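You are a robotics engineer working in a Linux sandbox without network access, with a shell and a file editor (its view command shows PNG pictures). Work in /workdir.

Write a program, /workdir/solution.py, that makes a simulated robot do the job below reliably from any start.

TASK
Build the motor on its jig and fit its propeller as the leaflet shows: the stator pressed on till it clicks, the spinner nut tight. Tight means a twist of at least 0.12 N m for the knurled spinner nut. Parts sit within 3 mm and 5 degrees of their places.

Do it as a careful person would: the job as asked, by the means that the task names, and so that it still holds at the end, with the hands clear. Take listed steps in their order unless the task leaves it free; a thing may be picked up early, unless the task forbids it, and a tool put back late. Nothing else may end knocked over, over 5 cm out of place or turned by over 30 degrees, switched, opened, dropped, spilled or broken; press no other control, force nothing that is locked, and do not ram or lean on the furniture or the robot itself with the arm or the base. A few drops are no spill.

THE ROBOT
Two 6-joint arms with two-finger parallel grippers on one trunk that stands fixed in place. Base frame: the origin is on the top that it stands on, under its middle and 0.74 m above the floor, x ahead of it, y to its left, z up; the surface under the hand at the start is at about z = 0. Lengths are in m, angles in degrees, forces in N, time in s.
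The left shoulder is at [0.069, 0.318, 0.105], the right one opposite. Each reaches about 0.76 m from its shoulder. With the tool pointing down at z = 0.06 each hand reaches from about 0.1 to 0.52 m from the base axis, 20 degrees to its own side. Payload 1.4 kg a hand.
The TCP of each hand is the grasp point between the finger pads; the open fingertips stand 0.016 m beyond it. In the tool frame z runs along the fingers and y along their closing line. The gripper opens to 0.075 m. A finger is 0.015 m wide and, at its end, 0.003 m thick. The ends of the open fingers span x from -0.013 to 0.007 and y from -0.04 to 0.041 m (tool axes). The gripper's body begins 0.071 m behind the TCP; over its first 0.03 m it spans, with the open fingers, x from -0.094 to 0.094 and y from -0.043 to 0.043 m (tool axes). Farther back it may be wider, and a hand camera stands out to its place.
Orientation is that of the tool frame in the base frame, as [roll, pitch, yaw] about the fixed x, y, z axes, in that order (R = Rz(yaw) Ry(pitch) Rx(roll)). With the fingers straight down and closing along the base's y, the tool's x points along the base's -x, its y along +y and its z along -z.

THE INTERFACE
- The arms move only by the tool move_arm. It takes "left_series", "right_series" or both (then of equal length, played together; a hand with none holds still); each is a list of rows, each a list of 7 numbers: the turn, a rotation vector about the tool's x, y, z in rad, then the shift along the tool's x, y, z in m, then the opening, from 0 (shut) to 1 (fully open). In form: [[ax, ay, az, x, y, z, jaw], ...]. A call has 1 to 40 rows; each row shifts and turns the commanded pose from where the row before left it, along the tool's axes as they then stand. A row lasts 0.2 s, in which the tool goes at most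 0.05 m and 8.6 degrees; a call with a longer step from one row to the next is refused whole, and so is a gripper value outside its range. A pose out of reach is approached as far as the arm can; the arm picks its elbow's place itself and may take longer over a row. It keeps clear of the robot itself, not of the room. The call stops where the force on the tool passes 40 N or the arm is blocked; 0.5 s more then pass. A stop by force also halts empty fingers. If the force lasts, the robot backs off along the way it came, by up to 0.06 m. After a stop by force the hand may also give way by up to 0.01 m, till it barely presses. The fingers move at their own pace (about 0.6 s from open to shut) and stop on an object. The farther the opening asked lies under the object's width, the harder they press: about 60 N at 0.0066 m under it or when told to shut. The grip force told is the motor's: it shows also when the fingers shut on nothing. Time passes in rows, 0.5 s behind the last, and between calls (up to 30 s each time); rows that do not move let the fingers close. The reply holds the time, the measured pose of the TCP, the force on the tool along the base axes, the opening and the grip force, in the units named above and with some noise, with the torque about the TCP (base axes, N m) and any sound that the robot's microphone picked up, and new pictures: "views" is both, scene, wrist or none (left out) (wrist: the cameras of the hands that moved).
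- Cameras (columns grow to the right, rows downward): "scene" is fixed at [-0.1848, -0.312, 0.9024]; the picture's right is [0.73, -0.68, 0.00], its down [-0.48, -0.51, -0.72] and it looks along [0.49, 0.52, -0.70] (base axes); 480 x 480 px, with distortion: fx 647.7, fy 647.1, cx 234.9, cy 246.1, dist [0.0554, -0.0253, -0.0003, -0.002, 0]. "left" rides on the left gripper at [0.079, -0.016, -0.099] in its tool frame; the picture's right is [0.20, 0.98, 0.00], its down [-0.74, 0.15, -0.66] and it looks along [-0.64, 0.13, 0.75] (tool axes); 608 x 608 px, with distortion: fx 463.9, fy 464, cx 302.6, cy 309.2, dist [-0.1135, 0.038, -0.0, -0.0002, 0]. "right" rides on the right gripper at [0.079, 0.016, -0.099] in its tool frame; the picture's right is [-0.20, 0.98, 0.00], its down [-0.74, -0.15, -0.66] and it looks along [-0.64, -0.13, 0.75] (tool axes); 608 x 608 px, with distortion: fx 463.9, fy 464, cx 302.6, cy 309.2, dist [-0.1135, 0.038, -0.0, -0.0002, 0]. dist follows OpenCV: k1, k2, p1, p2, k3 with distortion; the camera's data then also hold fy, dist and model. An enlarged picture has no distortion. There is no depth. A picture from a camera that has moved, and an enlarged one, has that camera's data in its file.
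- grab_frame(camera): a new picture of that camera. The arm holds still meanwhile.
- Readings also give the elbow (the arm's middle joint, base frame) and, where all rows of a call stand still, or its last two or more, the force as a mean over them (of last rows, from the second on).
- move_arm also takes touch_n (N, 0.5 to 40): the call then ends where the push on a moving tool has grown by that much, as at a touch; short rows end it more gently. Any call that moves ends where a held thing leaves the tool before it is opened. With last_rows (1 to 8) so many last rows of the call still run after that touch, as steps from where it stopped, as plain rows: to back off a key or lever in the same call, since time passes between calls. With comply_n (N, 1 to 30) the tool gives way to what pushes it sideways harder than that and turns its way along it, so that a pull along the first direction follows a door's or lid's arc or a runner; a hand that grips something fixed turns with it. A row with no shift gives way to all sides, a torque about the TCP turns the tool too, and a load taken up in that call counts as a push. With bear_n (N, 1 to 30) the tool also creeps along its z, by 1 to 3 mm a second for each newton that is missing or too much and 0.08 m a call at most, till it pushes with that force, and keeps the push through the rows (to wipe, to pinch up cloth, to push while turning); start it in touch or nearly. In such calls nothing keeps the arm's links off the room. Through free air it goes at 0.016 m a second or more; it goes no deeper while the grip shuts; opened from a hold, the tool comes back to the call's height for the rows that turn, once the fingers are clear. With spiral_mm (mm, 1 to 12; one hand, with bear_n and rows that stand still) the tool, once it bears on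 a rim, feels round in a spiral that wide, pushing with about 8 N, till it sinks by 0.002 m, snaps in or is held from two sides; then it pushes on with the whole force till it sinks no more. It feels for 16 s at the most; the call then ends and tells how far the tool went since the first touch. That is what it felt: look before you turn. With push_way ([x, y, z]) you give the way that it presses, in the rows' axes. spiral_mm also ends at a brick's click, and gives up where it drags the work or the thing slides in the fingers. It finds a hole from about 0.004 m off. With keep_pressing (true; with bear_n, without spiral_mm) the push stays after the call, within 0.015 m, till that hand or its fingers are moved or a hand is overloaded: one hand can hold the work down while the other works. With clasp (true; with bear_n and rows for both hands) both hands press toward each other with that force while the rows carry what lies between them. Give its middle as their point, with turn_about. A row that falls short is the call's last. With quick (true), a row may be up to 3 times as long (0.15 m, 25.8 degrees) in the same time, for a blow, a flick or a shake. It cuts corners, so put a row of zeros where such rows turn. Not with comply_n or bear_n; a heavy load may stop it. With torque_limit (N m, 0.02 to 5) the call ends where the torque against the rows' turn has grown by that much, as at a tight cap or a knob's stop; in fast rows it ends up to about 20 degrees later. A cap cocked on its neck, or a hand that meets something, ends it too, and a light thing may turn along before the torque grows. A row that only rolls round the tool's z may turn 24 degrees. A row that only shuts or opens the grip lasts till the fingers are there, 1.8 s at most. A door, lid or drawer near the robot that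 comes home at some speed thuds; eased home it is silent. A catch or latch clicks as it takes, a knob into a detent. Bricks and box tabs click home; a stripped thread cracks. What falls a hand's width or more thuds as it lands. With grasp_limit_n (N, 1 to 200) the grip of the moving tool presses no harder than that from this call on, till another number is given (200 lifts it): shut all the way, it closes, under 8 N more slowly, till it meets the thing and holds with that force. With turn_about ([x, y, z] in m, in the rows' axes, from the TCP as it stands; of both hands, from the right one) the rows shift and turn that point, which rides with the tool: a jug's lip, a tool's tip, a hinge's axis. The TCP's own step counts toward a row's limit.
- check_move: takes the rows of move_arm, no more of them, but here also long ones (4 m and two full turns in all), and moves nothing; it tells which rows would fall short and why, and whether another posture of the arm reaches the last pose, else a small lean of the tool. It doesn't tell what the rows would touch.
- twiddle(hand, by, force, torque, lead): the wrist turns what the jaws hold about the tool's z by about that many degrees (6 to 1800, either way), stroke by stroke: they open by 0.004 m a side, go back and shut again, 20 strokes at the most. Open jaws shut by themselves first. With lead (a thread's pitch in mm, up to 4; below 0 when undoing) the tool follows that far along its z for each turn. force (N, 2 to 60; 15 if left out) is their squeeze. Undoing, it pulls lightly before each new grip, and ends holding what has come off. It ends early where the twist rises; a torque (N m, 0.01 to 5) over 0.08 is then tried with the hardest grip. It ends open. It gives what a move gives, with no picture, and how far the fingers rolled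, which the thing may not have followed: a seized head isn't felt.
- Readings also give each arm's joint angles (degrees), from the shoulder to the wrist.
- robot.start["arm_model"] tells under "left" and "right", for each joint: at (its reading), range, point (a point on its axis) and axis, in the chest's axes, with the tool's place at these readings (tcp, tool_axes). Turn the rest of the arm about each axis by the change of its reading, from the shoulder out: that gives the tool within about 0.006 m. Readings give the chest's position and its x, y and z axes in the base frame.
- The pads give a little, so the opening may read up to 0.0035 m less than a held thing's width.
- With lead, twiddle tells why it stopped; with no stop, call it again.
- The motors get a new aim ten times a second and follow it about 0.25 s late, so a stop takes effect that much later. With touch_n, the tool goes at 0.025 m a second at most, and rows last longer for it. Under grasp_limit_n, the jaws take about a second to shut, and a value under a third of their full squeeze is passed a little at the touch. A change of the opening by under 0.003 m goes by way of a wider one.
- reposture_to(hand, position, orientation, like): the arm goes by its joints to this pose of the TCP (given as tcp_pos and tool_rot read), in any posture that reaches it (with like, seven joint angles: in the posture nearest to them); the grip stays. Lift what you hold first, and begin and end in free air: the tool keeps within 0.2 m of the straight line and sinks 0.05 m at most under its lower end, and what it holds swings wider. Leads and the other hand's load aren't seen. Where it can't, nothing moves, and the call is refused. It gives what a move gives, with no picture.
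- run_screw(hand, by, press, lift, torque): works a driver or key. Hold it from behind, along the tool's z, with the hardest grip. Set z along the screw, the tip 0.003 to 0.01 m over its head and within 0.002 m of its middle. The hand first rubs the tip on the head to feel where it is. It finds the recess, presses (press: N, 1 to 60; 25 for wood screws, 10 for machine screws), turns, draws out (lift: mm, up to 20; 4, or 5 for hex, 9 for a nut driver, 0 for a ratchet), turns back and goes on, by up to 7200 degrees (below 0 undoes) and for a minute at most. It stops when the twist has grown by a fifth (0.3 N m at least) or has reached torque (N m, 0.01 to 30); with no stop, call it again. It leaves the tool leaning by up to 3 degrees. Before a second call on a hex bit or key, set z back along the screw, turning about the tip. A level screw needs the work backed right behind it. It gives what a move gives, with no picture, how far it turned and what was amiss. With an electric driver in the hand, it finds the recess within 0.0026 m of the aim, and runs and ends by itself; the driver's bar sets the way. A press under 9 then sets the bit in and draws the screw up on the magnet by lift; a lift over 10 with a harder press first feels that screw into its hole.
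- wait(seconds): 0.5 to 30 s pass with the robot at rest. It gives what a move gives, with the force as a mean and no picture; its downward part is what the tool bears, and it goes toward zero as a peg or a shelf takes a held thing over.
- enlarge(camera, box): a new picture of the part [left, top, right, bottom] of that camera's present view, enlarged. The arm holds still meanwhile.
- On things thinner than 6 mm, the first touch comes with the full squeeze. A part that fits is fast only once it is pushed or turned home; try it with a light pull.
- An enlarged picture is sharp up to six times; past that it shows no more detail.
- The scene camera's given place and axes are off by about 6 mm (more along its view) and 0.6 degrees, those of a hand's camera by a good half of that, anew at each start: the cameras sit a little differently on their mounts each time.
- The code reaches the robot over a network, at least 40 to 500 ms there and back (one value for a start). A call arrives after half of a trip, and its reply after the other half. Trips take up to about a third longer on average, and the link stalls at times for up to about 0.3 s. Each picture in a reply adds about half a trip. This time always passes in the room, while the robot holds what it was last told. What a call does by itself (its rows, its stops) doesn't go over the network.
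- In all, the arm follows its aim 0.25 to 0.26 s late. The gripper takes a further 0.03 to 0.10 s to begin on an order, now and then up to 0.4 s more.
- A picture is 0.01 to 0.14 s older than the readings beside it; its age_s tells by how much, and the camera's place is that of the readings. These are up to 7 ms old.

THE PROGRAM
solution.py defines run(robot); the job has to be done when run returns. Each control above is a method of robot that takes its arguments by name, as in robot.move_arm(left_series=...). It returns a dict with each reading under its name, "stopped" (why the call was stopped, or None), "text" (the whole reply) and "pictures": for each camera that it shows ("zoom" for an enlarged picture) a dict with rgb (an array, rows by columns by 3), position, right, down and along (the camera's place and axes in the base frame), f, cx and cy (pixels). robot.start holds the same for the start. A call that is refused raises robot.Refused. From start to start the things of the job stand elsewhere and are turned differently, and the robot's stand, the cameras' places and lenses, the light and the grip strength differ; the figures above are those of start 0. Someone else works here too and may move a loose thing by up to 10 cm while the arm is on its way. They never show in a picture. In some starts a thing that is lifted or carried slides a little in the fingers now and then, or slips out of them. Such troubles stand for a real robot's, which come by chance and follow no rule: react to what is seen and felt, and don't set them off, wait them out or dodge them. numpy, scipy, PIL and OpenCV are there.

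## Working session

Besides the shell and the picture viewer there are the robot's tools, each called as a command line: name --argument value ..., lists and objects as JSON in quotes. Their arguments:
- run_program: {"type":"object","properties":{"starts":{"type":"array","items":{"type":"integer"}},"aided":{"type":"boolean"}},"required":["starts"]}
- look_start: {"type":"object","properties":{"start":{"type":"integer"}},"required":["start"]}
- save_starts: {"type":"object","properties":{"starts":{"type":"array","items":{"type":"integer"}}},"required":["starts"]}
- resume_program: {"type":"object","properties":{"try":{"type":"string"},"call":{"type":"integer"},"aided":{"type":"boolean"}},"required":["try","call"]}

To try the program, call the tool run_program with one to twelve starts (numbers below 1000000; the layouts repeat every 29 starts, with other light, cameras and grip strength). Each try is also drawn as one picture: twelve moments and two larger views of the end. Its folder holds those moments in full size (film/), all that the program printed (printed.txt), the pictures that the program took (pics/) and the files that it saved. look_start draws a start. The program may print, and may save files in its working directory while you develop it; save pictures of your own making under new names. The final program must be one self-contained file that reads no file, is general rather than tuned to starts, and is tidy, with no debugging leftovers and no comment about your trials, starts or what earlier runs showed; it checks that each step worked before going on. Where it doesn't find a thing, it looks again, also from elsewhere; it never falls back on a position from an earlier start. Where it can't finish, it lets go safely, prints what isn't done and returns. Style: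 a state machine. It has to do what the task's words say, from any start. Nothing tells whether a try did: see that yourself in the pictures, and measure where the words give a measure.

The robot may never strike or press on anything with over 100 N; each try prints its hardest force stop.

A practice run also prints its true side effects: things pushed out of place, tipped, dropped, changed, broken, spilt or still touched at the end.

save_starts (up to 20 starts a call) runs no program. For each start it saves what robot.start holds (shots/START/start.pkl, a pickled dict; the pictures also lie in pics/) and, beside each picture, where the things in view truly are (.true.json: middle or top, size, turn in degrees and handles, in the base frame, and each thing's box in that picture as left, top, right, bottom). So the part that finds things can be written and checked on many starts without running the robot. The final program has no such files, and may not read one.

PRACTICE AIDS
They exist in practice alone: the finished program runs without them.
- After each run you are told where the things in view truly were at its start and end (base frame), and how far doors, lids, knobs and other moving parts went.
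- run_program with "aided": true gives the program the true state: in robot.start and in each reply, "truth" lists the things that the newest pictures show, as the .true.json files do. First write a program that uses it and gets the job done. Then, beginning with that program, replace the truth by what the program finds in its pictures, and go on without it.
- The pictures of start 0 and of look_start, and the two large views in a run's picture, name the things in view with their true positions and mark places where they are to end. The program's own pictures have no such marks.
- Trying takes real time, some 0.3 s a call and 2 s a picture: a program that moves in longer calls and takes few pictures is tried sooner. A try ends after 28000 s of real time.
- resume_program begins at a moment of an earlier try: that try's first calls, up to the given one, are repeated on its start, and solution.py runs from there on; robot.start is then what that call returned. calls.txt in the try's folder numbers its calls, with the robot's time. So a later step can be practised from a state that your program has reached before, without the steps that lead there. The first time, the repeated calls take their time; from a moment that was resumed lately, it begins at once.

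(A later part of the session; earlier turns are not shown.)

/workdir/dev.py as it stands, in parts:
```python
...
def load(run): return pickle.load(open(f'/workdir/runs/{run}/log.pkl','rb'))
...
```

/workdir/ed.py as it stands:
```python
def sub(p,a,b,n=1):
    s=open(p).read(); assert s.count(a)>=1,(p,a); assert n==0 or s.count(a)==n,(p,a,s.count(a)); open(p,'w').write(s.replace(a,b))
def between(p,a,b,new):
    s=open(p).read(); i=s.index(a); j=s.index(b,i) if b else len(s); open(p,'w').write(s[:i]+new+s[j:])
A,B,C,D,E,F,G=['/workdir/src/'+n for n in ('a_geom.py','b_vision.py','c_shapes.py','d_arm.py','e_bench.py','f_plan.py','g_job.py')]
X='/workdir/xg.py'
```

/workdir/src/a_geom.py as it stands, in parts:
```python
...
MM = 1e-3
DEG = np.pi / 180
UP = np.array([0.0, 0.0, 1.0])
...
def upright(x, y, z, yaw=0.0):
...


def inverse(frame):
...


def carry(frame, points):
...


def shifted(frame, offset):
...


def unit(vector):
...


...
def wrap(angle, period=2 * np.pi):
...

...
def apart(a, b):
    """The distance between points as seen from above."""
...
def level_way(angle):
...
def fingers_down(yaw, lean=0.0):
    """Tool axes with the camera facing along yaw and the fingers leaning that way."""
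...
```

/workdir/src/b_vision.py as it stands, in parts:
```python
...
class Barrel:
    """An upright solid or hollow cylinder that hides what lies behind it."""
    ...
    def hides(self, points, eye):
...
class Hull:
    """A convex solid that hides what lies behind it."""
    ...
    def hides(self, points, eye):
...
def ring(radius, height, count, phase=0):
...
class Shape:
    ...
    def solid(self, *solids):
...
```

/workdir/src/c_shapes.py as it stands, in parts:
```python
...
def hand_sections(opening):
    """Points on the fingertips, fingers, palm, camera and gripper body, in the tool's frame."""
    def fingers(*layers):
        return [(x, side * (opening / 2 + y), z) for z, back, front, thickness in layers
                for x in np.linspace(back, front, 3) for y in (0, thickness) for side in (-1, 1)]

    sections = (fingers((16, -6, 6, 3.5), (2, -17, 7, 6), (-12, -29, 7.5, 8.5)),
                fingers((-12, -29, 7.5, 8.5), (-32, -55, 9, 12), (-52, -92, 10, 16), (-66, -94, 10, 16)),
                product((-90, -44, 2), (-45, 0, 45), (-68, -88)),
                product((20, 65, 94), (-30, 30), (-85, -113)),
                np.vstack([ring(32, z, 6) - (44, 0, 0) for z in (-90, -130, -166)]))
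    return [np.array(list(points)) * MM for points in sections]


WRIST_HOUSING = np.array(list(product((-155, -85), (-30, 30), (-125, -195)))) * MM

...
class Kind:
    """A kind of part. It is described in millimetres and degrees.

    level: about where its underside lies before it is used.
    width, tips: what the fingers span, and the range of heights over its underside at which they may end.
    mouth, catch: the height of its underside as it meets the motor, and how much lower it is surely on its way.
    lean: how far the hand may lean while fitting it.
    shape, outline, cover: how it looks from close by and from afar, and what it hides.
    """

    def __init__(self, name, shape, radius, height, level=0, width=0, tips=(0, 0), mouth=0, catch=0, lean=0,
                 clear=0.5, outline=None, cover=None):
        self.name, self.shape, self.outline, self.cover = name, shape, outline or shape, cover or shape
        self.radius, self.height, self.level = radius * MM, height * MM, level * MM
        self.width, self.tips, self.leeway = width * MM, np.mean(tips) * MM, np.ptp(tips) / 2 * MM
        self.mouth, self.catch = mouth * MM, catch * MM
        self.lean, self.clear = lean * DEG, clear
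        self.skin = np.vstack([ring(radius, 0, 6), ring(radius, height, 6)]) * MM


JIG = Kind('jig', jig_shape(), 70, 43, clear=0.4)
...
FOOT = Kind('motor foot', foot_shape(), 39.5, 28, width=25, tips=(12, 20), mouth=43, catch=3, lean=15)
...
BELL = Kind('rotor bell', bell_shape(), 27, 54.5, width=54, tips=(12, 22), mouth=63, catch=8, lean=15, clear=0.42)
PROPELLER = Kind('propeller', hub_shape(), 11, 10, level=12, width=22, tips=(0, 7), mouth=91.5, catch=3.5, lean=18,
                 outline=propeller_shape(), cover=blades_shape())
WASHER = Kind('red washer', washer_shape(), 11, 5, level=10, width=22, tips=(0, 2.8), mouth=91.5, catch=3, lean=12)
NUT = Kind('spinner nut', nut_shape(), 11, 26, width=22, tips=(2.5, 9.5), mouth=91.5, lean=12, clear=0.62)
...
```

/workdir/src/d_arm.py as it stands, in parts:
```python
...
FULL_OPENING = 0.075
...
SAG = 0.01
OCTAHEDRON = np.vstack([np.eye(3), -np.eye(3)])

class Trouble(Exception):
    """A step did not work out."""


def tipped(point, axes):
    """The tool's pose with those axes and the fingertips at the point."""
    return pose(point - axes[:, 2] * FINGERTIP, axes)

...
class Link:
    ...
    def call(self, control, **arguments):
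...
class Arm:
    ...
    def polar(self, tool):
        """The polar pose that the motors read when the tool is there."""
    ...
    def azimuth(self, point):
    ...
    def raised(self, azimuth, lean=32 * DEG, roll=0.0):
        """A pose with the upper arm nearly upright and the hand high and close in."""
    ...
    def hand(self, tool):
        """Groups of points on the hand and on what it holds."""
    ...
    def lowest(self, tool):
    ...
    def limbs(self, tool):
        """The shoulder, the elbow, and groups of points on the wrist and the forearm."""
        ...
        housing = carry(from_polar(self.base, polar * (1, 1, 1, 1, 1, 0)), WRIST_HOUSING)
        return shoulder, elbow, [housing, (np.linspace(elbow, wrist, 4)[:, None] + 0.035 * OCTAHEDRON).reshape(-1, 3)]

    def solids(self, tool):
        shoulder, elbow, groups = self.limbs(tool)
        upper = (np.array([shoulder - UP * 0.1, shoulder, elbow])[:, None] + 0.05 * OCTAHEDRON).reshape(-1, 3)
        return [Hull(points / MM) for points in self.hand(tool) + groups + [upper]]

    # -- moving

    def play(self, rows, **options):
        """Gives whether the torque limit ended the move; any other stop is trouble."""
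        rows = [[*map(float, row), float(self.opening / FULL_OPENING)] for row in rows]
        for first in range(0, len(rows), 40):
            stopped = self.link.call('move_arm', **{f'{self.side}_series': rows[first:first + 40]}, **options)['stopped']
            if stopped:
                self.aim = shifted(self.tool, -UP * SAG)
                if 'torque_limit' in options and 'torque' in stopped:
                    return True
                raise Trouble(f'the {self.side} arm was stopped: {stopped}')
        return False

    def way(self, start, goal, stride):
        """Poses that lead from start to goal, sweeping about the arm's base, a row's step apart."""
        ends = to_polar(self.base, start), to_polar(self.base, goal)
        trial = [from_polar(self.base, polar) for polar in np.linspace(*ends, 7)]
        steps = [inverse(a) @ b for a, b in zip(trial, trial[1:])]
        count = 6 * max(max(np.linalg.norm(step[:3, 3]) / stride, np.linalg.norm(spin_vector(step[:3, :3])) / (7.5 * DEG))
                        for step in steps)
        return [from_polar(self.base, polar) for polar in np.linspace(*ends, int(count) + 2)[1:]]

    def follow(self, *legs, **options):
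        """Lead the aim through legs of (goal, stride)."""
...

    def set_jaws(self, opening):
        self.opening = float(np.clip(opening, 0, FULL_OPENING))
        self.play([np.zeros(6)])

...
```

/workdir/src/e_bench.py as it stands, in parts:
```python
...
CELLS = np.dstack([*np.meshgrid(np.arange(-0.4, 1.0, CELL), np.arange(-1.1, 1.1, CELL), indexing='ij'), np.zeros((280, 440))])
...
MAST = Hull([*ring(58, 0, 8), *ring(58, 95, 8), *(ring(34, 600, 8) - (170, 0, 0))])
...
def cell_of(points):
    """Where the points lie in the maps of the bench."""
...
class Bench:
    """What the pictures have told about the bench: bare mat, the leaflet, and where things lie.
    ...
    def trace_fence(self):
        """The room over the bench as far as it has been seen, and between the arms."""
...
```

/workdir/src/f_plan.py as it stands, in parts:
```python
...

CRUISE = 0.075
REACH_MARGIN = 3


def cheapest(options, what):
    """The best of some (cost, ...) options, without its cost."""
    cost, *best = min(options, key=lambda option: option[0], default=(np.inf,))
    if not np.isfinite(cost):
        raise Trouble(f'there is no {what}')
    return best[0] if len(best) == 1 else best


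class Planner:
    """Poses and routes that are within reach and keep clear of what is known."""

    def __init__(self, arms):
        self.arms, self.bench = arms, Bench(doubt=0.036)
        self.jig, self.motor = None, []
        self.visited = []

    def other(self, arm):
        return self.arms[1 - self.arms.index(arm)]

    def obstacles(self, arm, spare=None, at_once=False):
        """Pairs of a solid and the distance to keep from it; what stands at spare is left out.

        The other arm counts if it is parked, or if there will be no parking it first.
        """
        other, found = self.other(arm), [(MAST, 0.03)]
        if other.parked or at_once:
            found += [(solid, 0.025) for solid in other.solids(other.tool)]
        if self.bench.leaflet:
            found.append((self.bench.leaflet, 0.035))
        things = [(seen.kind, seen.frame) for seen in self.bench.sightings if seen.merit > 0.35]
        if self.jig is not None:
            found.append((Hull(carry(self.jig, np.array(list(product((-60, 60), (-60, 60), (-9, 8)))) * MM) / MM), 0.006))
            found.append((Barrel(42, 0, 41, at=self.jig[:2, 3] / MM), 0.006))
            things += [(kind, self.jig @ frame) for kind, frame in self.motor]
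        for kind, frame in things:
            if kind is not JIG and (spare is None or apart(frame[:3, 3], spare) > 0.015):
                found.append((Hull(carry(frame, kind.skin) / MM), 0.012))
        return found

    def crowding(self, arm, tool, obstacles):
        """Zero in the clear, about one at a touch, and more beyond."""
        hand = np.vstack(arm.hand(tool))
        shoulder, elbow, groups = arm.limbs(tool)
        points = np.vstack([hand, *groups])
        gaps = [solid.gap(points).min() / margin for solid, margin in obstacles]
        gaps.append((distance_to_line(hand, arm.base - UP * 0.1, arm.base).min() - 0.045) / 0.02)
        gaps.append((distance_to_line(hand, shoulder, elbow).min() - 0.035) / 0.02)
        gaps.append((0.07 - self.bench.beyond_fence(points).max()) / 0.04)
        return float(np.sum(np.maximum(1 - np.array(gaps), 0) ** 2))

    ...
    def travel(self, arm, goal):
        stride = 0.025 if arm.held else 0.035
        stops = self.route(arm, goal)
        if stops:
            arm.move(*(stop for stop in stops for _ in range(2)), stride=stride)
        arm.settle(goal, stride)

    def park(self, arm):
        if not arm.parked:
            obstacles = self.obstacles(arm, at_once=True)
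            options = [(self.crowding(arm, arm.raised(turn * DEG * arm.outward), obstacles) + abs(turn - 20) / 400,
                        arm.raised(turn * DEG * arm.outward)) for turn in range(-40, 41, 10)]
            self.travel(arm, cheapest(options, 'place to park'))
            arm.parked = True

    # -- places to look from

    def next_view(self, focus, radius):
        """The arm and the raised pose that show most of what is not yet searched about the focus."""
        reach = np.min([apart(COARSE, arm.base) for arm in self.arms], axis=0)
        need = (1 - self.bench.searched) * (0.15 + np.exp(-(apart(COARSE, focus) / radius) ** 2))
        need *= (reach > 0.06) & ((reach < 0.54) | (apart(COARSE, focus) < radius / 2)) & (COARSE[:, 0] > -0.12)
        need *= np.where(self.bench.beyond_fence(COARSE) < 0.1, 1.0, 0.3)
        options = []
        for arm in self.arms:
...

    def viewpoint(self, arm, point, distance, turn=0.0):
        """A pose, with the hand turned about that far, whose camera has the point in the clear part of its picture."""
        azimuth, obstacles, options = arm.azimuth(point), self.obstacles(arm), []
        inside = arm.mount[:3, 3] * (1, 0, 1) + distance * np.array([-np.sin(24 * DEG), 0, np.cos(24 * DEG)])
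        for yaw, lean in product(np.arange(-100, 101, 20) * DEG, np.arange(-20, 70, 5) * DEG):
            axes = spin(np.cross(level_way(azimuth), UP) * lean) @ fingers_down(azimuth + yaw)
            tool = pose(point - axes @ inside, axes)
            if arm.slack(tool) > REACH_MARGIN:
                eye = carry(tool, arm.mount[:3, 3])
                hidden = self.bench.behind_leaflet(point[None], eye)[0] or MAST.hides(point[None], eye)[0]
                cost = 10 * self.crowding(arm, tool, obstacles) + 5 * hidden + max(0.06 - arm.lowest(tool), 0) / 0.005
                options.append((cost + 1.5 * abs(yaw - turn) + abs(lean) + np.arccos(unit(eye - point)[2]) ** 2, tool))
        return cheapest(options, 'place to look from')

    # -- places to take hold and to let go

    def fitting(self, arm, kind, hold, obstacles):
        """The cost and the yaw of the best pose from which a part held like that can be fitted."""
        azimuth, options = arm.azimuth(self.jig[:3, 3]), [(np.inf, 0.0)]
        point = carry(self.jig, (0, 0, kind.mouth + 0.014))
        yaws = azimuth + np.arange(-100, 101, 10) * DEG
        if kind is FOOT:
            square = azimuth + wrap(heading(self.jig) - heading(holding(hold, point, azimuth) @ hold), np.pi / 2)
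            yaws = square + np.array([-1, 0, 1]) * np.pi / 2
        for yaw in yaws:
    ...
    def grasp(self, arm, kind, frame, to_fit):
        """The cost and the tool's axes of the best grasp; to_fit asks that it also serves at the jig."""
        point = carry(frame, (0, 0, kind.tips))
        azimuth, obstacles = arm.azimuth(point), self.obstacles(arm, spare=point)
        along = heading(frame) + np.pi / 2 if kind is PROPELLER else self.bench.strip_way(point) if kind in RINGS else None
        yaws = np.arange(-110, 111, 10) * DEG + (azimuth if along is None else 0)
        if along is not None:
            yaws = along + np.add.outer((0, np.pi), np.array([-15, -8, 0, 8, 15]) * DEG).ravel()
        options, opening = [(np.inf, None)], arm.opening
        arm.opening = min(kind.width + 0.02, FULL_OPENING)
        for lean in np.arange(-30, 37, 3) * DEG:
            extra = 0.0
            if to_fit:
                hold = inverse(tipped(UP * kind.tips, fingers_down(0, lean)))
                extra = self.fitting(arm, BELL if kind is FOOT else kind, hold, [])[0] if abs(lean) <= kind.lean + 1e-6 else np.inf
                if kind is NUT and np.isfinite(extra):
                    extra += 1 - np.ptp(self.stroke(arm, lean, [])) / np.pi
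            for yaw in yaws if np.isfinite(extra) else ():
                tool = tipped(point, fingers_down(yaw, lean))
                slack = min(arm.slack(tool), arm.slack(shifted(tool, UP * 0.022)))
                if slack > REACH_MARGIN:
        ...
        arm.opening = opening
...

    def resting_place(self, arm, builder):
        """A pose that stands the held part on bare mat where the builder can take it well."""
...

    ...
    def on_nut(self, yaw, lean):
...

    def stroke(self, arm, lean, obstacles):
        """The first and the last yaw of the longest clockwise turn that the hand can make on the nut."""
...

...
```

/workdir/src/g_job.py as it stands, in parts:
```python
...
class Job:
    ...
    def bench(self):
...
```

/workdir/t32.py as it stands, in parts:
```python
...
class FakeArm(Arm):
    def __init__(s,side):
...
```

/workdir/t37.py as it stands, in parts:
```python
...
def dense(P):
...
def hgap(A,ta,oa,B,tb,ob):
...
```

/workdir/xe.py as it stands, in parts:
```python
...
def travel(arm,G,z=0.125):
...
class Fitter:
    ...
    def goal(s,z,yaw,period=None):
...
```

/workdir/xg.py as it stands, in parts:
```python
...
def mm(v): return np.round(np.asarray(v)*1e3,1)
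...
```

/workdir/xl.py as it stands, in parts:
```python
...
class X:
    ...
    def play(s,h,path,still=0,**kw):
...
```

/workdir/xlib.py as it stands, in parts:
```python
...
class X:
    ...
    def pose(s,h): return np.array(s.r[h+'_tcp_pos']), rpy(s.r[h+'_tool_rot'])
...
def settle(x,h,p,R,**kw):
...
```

View /workdir/v/m.png

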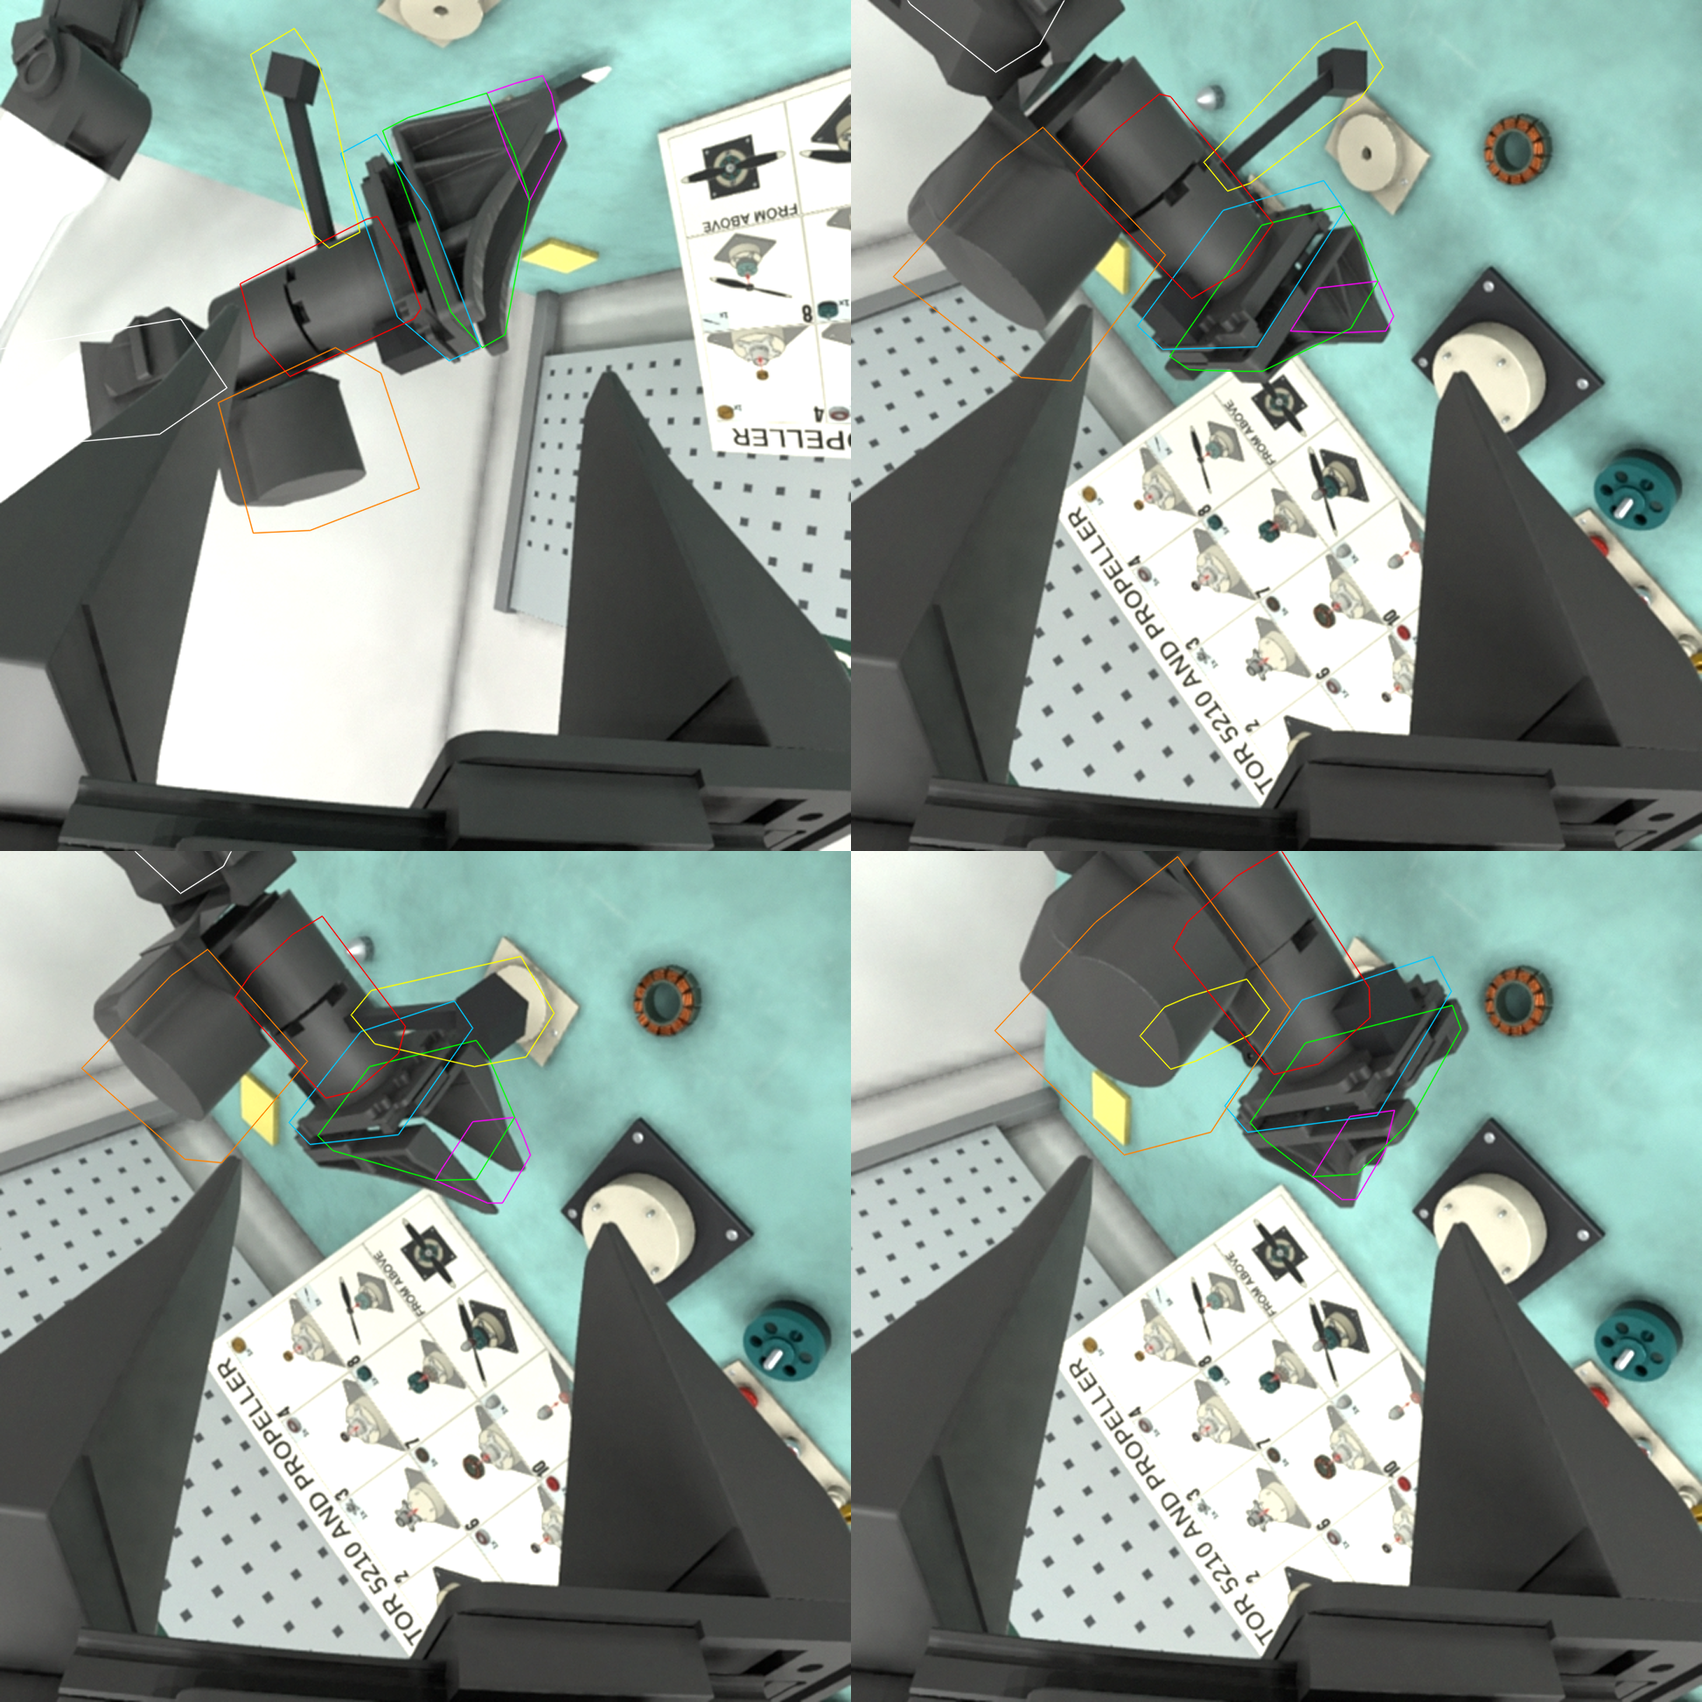

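```bash
cd /workdir; cat > t39.py <<'EOF'
exec(open("t37.py").read().split("arms=[")[0])
_s=sections
def sections(opening,outward,housing=False):
    S=_s(opening,outward); S[2]=np.array([*product((-90, 2), (-43, 43), (-68, -88)),*product((-95,),(-20,20),(-88,-110))],float)
    if housing: S.append(np.array([(x,p[1],p[0]-166) for x in (-78,-143) for p in ring(32,0,8)]))
    return S
@lru_cache(None)
def model(opening,outward):
    S=sections(opening,outward,outward<0); return [Hull(p) for p in S],np.vstack([dense(p) for p in S])
B,H=FakeArm('left'),FakeArm('right'); c=np.zeros(3)
print('delta      ',np.arange(-80,81,10))
for dip in (27,30,33,36):
    tool=tipped(c+UP*.055-level_way(0)*.0235,fingers_down(0,(90-dip)*DEG))
    print('dip',dip,'lowest',mm(carry(tool,model(34,-1)[1])[:,2].min()))
    for lean in (0,-6,-12,-18,-24):
        print('  lean %3d '%lean,np.array([round(hgap(B,tipped(c+UP*.093,fingers_down(t*DEG,lean*DEG)),36,H,tool,34)*1e3) for t in range(-80,81,10)]))
EOF
python3 t39.py
```

```text
delta       [-80 -70 -60 -50 -40 -30 -20 -10   0  10  20  30  40  50  60  70  80]
dip 27 lowest 14.8
  lean   0  [ 5  6  7  9  7  4  0  1  3  4 10 13  9  8  7  6  5]
  lean  -6  [ 7  8  9 10 12 13  5  9 10 13 15 13 11 10  9  7  6]
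  lean -12  [ 5  8 10 12 13 15 15 17 21 17 15 13 11 13 10  8  5]
  lean -18  [ 5  8 11 13 13 15 15 19 20 19 15 14 12 13 11  8  5]
  lean -24  [ 5 11 11 13 13 14 15 18 21 18 15 14 13 13 11 11  5]
dip 30 lowest 22.3
  lean   0  [ 1  1  1  3  4  1 -5 -4 -2  1  6  9  6  3  1  1  1]
  lean  -6  [ 2  3  5  8  9  7 -1  3  4  8 13 12 10  8  5  3  2]
  lean -12  [ 3  5  8 10 11  7  9 12 13 15 13 12 10 11  8  5  3]
  lean -18  [ 3  6  9 11 12 13 14 18 20 18 14 13 11 11  9  6  3]
  lean -24  [ 5  9 10 11 12 13 14 16 20 16 14 13 12 11 10  9  5]
dip 33 lowest 29.8
  lean   0  [ -5  -5  -4  -2   0  -2 -10 -10  -8  -2   3   3   1  -2  -4  -5  -5]
  lean  -6  [-4 -3 -1  2  6  1 -6 -3 -1  5  9 10  6  2 -1 -3 -4]
  lean -12  [-2  0  3  7  8  4  3  5  6 10 13 10  9  7  3  0 -2]
  lean -18  [-2  2  7  9 10  9 13 15 17 16 13 12 11  9  6  2 -2]
  lean -24  [ 0  5  8 10 10 11 13 15 18 15 13 11 10 10  8  5  0]
dip 36 lowest 37.5
  lean   0  [-10 -10 -10  -8  -5  -5 -15 -15 -13  -5   0  -1  -5  -8 -10 -10 -10]
  lean  -6  [ -9  -8  -6  -3   1  -5 -12  -8  -7   0   6   5   1  -3  -6  -8  -9]
  lean -12  [-8 -6 -3  1  4 -2 -3  0  1  6  9 10  6  1 -3 -6 -8]
  lean -18  [-7 -3  1  6  6  2  5  8  9 11 12 10  9  6  1 -3 -7]
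  lean -24  [-5 -1  5  8  9 10 13 14 17 14 11 10  9  8  5 -1 -5]
```

```bash
cd /workdir; mkdir -p old/src_v1; cp src/*.py xg.py old/src_v1/; cat > /tmp/p1.py <<'EOF'
exec(open('ed.py').read())
# ---- shapes
sub(C,"""                product((-90, -44, 2), (-45, 0, 45), (-68, -88)),
                product((20, 65, 94), (-30, 30), (-85, -113)),
""","""                [*product((-90, -44, 2), (-43, 0, 43), (-68, -88)), *product((-95,), (-20, 20), (-110,))],
                [*product((70, 100), (-30, 0, 30), (-92, -121)), *product((0, 35), (-14, 14), (-102, -124))],
""")
sub(C,"WRIST_HOUSING = np.array(list(product((-155, -85), (-30, 30), (-125, -195)))) * MM",
      "WRIST_HOUSING = np.array([(x, y, z - 166) for x in (-78, -143) for z, y, _ in ring(33, 0, 8)]) * MM")
sub(C,"""    lean: how far the hand may lean while fitting it.
""","""    lean: how far the hand may lean while fitting it.
    clear, blur: the share of its edges that a picture must show, and how far its height may still be misjudged.
""")
sub(C,"clear=0.5, outline=None, cover=None):","clear=0.5, blur=1.5, outline=None, cover=None):")
sub(C,"self.lean, self.clear = lean * DEG, clear","self.lean, self.clear, self.blur = lean * DEG, clear, blur * MM")
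sub(C,"""catch=3.5, lean=18,
                 outline=""","""catch=4.5, lean=18,
                 blur=4.0, outline=""")
# ---- arm
sub(D,'''class Trouble(Exception):
    """A step did not work out."""
''','''class Trouble(Exception):
    """A step did not work out."""


class Blocked(Trouble):
    """The robot kept an arm from coming too near to the robot itself."""
''')
between(D,"    def solids(self, tool):","    # -- moving",'''    def upper_arm(self, tool):
        shoulder, elbow, _ = self.limbs(tool)
        return Hull((np.array([shoulder - UP * 0.1, shoulder, elbow])[:, None] + 0.055 * OCTAHEDRON).reshape(-1, 3) / MM)

    def solids(self, tool):
        return [Hull(points / MM) for points in self.hand(tool) + self.limbs(tool)[2]] + [self.upper_arm(tool)]

''')
between(D,"    def play(self, rows, **options):","    def way(self",'''    def play(self, rows, **options):
        """Gives whether the torque limit ended the move; any other stop is trouble."""
        rows = [[*map(float, row), float(self.opening / FULL_OPENING)] for row in rows]
        for first in range(0, len(rows), 40):
            reply = self.link.call('move_arm', **{f'{self.side}_series': rows[first:first + 40]}, **options)
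            stopped = reply['stopped']
            blocked = 'would meet' in reply['text'] and np.linalg.norm(self.tool[:3, 3] - self.aim[:3, 3]) > 0.008
            if stopped or blocked:
                self.aim = shifted(self.tool, -UP * SAG)
            if stopped and 'torque_limit' in options and 'torque' in stopped:
                return True
            if stopped:
                raise Trouble(f'the {self.side} arm was stopped: {stopped}')
            if blocked:
                raise Blocked(f'the {self.side} arm has come too near to the robot itself')
        return False

''')
sub(D,'''    def set_jaws(self, opening):''','''    def touch_down(self):
        """Sink till something carries the hand's load."""
        start, bottom = self.tool, self.lowest(self.tool)
        for depth in np.arange(min(bottom, 0.016), bottom + 0.02, 0.004):
            self.follow((shifted(start, -UP * depth), 0.002))
            if self.tool[2, 3] - self.aim[2, 3] > 0.004:
                break

    def set_jaws(self, opening):''')
# ---- planner
between(F,"CRUISE = 0.075","def cheapest",'''CRUISE = 0.075
REACH_MARGIN = 3

# Ways to look at a point: the hand's turn, its lean outward and sideways, the point's place
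# across the picture, and its distance as a share of the one asked for.
VIEWS = np.array(list(product(np.arange(-100, 101, 20) * DEG, np.arange(-30, 70, 5) * DEG, np.arange(-30, 31, 15) * DEG,
                              (-0.25, 0.0, 0.25), (0.8, 1.0, 1.3))))

# Holding the bell: the opening of the fingers, how far they point down, and their tips' height and distance from the axis.
WEDGE_OPENING, WEDGE_DIP, WEDGE_HEIGHT, WEDGE_RADIUS = 0.034, 29 * DEG, 0.056, 0.024


''')
between(F,"    def __init__(self, arms):","    def crowding(",'''    def __init__(self, arms):
        self.arms, self.bench = arms, Bench(doubt=0.036)
        self.jig, self.motor = None, []
        self.visited, self.grasps_tried, self.shyness = [], [], 0.0

    def other(self, arm):
        return self.arms[1 - self.arms.index(arm)]

    def furniture(self):
        """Pairs of a solid and the distance to keep from it."""
        return [(MAST, 0.025 + self.shyness)] + ([(self.bench.leaflet, 0.035)] if self.bench.leaflet else [])

    def walls(self, arm, at_once=False):
        """The furniture and the other arm: where it will be parked, or where it is if there will be no parking it first."""
        other = self.other(arm)
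        tool = other.tool if other.parked or at_once else self.berth(other)
        return self.furniture() + [(solid, 0.025 + self.shyness) for solid in other.solids(tool)]

    def obstacles(self, arm, spare=None, at_once=False):
        """The walls, the jig and the parts; the parts that stand at spare are left out."""
        found = self.walls(arm, at_once)
        things = [(seen.kind, seen.frame) for seen in self.bench.sightings if seen.merit > 0.35]
        if self.jig is not None:
            found.append((Hull(carry(self.jig, np.array(list(product((-60, 60), (-60, 60), (-9, 8)))) * MM) / MM), 0.006))
            found.append((Barrel(42, 0, 41, at=self.jig[:2, 3] / MM), 0.006))
            things += [(kind, self.jig @ frame) for kind, frame in self.motor]
        for kind, frame in things:
            if kind is not JIG and (spare is None or apart(frame[:3, 3], spare) > 0.015):
                found.append((Hull(carry(frame, kind.skin) / MM), 0.012))
        return found

''')
between(F,"        arm.settle(goal, stride)\n","    # -- places to look from",'''        arm.settle(goal, stride)
        if np.linalg.norm(arm.tool[:3, 3] - goal[:3, 3]) > 0.03:
            raise Blocked(f'the {arm.side} arm does not get to where it should')

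    def berth(self, arm):
        """The raised pose in which the arm waits while the other works."""
        options = []
        for turn in range(-40, 51, 10):
            tool = arm.raised(turn * DEG * arm.outward)
            over_jig = 0.0 if self.jig is None else max(0.2 - apart(tool[:3, 3], self.jig[:3, 3]), 0)
            options.append((self.crowding(arm, tool, self.furniture()) + abs(turn - 20) / 400 + over_jig, tool))
        return cheapest(options, 'place to park')

    def park(self, arm):
        if not arm.parked:
            self.travel(arm, self.berth(arm))
            arm.parked = True

''')
between(F,"    def viewpoint(self","    # -- places to take hold",'''    def viewpoint(self, arm, point, distance, turn=0.0):
        """The cost of the best pose, turned about that far, whose camera shows the point clear of the fingers; and that pose."""
        out, obstacles, walls = level_way(arm.azimuth(point)), self.obstacles(arm), self.walls(arm)
        yaw, lean, sway, across, share = VIEWS.T
        leaning = Rotation.from_rotvec(np.outer(lean, np.cross(out, UP)) + np.outer(sway, out))
        axes = (leaning * Rotation.from_rotvec(np.outer(yaw, UP))).as_matrix() @ fingers_down(arm.azimuth(point))
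        sights = np.einsum('nij,nj->ni', axes, unit(np.outer(across, (0, 1, 0)) + (-np.sin(24 * DEG), 0, np.cos(24 * DEG))))
        eyes = point - sights * (distance * share)[:, None]
        costs = 1.5 * np.abs(yaw - turn) + np.abs(lean) + np.arccos(-sights[:, 2]) ** 2
        costs += 2 * np.abs(sway) + 3 * np.abs(across) + 4 * np.abs(share - 1)
        best = (np.inf, None)
        for index in np.argsort(costs):
            if costs[index] >= best[0]:
                break
            tool = pose(eyes[index] - axes[index] @ (arm.mount[:3, 3] * (1, 0, 1)), axes[index])
            if arm.slack(tool) > REACH_MARGIN:
                cost = costs[index] + 10 * self.crowding(arm, tool, obstacles) + max(0.06 - arm.lowest(tool), 0) / 0.005
                if cost < best[0]:
                    screens = [solid for solid, _ in walls] + [arm.upper_arm(tool)]
                    cost += 6 * any(solid.hides(point[None], eyes[index])[0] for solid in screens)
                best = min(best, (cost, tool), key=lambda option: option[0])
        return best

''')
between(F,"        options, opening = [(np.inf, None)], arm.opening","    def resting_place",'''        tried = [yaw for other, place, yaw in self.grasps_tried if other is arm and apart(place, point) < 0.015]
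        best, opening = (np.inf, None), arm.opening
        arm.opening = min(kind.width + 0.02, FULL_OPENING)
        for lean in sorted(np.arange(-30, 37, 3) * DEG, key=abs):
            base = 2 * abs(lean) + (self.fitness(arm, kind, lean) if to_fit else 0.0)
            for yaw in yaws:
                cost = base + (0.1 * abs(wrap(yaw - azimuth)) if along is None else abs(wrap(yaw - along, np.pi)))
                cost += sum(0.7 + 1.5 * np.exp(-(wrap(yaw - old) / (25 * DEG)) ** 2) for old in tried)
                tool = tipped(point, fingers_down(yaw, lean))
                slack = min(arm.slack(tool), arm.slack(shifted(tool, UP * 0.022))) if cost < best[0] else 0
                if slack > REACH_MARGIN:
                    cluttered = 1 - self.bench.bare[cell_of(arm.hand(tool)[0])].mean()
                    cost += 5 * self.crowding(arm, tool, obstacles) + 0.5 * cluttered + 1 / slack
                    best = min(best, (cost, tool[:3, :3]), key=lambda option: option[0])
        arm.opening = opening
        return best

    def fitness(self, arm, kind, lean):
        """The cost of fitting a part that was grasped with that lean."""
        if abs(lean) > kind.lean + 1e-6:
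            return np.inf
        hold = inverse(tipped(UP * kind.tips, fingers_down(0, lean)))
        cost, _ = self.fitting(arm, BELL if kind is FOOT else kind, hold, [])
        return cost + 1 - np.ptp(self.stroke(arm, lean, [])) / np.pi if kind is NUT else cost

''')
between(F,"    def stroke(self, arm",None,'''    def stroke(self, arm, lean, obstacles, middle=0.0, half=105 * DEG):
        """The first and the last yaw of the longest clockwise turn on the nut, within half of the middle one.

        The middle is counted from the way that the arm reaches out.
        """
        best, first = (0.0, 0.0), None
        for yaw in arm.azimuth(self.jig[:3, 3]) + middle + np.arange(half, -half - DEG, -5 * DEG):
            tool = self.on_nut(yaw, lean)
            if arm.slack(tool) > REACH_MARGIN and self.crowding(arm, tool, obstacles) < 0.25:
                first = yaw if first is None else first
                best = max(best, (first, yaw), key=np.ptp)
            else:
                first = None
        return best

    def free_stroke(self, arm):
        """The lean, the first and the last yaw for turning the nut while the other hand is away."""
        obstacles = self.obstacles(arm, spare=self.jig[:3, 3])
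        strokes = [(lean, *self.stroke(arm, lean, obstacles)) for lean in np.arange(0, 16, 3) * DEG]
        return cheapest([(last - first + 3 * lean, lean, first, last) for lean, first, last in strokes
                         if first - last > 40 * DEG], 'room to turn the nut')

    def wedge(self, yaw, away=0.0):
        """The pose of the hand whose open fingertips, coming along yaw, are that far from the bell's side."""
        tips = self.jig[:3, 3] + UP * WEDGE_HEIGHT - level_way(yaw) * (WEDGE_RADIUS + away)
        return tipped(tips, fingers_down(yaw, np.pi / 2 - WEDGE_DIP))

    def bracing(self, holder, builder):
        """The yaw along which one hand holds the bell, and the stroke that the other has room for beside it.

        The hands keep clear of each other as long as the turning one has its wide side within
        35 degrees of that yaw, and leans that way.
        """
        axis, room, options = self.jig[:3, 3], self.bench.room(), []
        for turn, lean in product(np.arange(-60, 61, 10) * DEG, np.array([-18, -13]) * DEG):
            yaw = holder.azimuth(axis) + turn
            tools = [self.wedge(yaw, away) for away in (0.0, 0.045)]
            first, last = self.stroke(builder, lean, self.furniture(), wrap(yaw - builder.azimuth(axis)), 35 * DEG)
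            if first - last > 20 * DEG and min(holder.slack(tool) for tool in tools) > REACH_MARGIN:
                walls, camera = self.walls(holder), np.vstack([holder.hand(tool)[3] for tool in tools])
                cluttered = np.mean(room[cell_of(camera)] < 0.01)
                cost = 3 * sum(self.crowding(holder, tool, walls) for tool in tools) + cluttered + 0.5 * abs(turn)
                options.append((cost + 5 * lean - (first - last), yaw, (lean, first, last)))
        return cheapest(options, 'way to hold the bell')
''')
EOF
python3 /tmp/p1.py; cat > t40.py <<'EOF'
exec(open("t32.py").read().rsplit("if __name__",1)[0])
exec(open('t13.py').read().split("if __name__")[0])
def setup(s):
    T=things(s); P=[t for t in T if 'propeller' in t['name']][0]
    a=np.radians(P['yaw']+90); R=np.array([[np.cos(a),-np.sin(a)],[np.sin(a),np.cos(a)]]); jig=np.array(P['centre'][:2])+R@[-.06,.27]
    arms=[FakeArm('left'),FakeArm('right')]; plan=Planner(arms); plan.jig=upright(*jig,0,a)
    loc=carry(inverse(plan.jig),CELLS.reshape(-1,3)).reshape(CELLS.shape)
    on=(loc[...,1]>-0.66)&(loc[...,1]<0.75)&(loc[...,0]<0.40)&(loc[...,0]>-0.45)
    b=plan.bench; b.weight[:]=1; b.mat[:]=on; b.bare=on.copy(); b.fence=b.trace_fence()
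    L=[t for t in T if 'leaflet' in t['name']]
    plan.T=T; plan.L=L
    B,H=sorted(arms,key=lambda a:apart(a.base,plan.jig[:3,3]))
    return plan,B,H
if __name__=='__main__':
  for s in range(20):
    plan,B,H=setup(s)
    if s in(1,13,4): print(plan.L)
    for a in plan.arms: a._tool=plan.berth(a)
    t=time.time(); H.opening=WEDGE_OPENING
    yaw,(lean,f,l)=plan.bracing(H,B); c=plan.jig[:3,3]
    print(s,mm(c[:2]),B.side,'berth',[round(a.polar(a.tool)[0]/DEG) for a in plan.arms],'turn',round((yaw-H.azimuth(c))/DEG),'lean',round(lean/DEG),'window',round((f-yaw)/DEG),round((l-yaw)/DEG),'slack',round(H.slack(plan.wedge(yaw))),'low',mm(H.lowest(plan.wedge(yaw))),'free',np.round(np.array(plan.free_stroke(B))/DEG),round(time.time()-t,1))
EOF
python3 t40.py
```

```text
0 [328. 300.] left berth [40, 0] turn 30 lean -18 window 35 -35 slack 54 low 20.8 free [   0.  105. -105.] 0.2
[{'name': 'leaflet', 'centre': [0.493, -0.169, 0.133], 'size': [0.42, 0.193, 0.265], 'yaw': -84.0, 'tilt': 0, 'foot_top_z': [0.0, 0.265]}]
1 [ 278. -100.] right berth [20, -20] turn 0 lean -18 window 35 -25 slack 13 low 20.8 free [  0. 148. -62.] 0.2
2 [328. -50.] right berth [20, -20] turn -20 lean -18 window 30 -10 slack 14 low 20.8 free [  0. 148. -62.] 0.2
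3 [278. 250.] left berth [30, -10] turn 10 lean -18 window 35 -35 slack 48 low 20.8 free [   0.   92. -118.] 0.2
[{'name': 'leaflet', 'centre': [0.647, -0.059, 0.133], 'size': [0.42, 0.193, 0.265], 'yaw': -90.0, 'tilt': 0, 'foot_top_z': [0.0, 0.265], 'box': [-17, 325, 37, 391]}]
4 [328. -50.] right berth [20, -20] turn -20 lean -18 window 30 -10 slack 14 low 20.8 free [  0. 148. -62.] 0.2
5 [328.  50.] left berth [20, -20] turn 20 lean -18 window 10 -30 slack 14 low 20.8 free [   0.   62. -148.] 0.2
6 [ 278. -100.] right berth [20, -20] turn 0 lean -18 window 35 -25 slack 13 low 20.8 free [  0. 148. -62.] 0.2
7 [328. 100.] left berth [20, -20] turn 0 lean -18 window 35 -15 slack 18 low 20.8 free [   0.   68. -142.] 0.2
8 [ 328. -150.] right berth [20, -20] turn -10 lean -18 window 25 -30 slack 30 low 20.8 free [  0. 134. -76.] 0.2
9 [228. 200.] left berth [20, -20] turn 0 lean -18 window 35 -35 slack 29 low 20.8 free [   0.   74. -136.] 0.2
10 [ 328. -150.] right berth [20, -20] turn -10 lean -18 window 25 -30 slack 30 low 20.8 free [  0. 134. -76.] 0.2
11 [328.  50.] left berth [20, -20] turn 20 lean -18 window 10 -30 slack 14 low 20.8 free [   0.   62. -148.] 0.2
12 [328. 200.] left berth [20, -20] turn 10 lean -18 window 35 -25 slack 41 low 20.8 free [   0.   85. -125.] 0.2
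[{'name': 'leaflet', 'centre': [0.432, -0.164, 0.133], 'size': [0.42, 0.193, 0.265], 'yaw': -122.0, 'tilt': 0, 'foot_top_z': [0.0, 0.265]}]
13 [338.5  86.3] left berth [20, -20] turn 0 lean -18 window 35 -10 slack 17 low 20.8 free [   0.   68. -142.] 0.2
14 [328. -50.] right berth [20, -20] turn -20 lean -18 window 30 -10 slack 14 low 20.8 free [  0. 148. -62.] 0.2
15 [278. 200.] left berth [20, -20] turn 0 lean -18 window 35 -35 slack 34 low 20.8 free [   0.   80. -130.] 0.2
16 [328. -50.] right berth [20, -20] turn -20 lean -18 window 30 -10 slack 14 low 20.8 free [  0. 148. -62.] 0.2
17 [328.  50.] left berth [20, -20] turn 20 lean -18 window 10 -30 slack 14 low 20.8 free [   0.   62. -148.] 0.2
18 [328. 250.] left berth [30, -10] turn 20 lean -18 window 35 -30 slack 58 low 20.8 free [   0.   94. -116.] 0.2
19 [278. 250.] left berth [30, -10] turn 10 lean -18 window 35 -35 slack 48 low 20.8 free [   0.   92. -118.] 0.2
```

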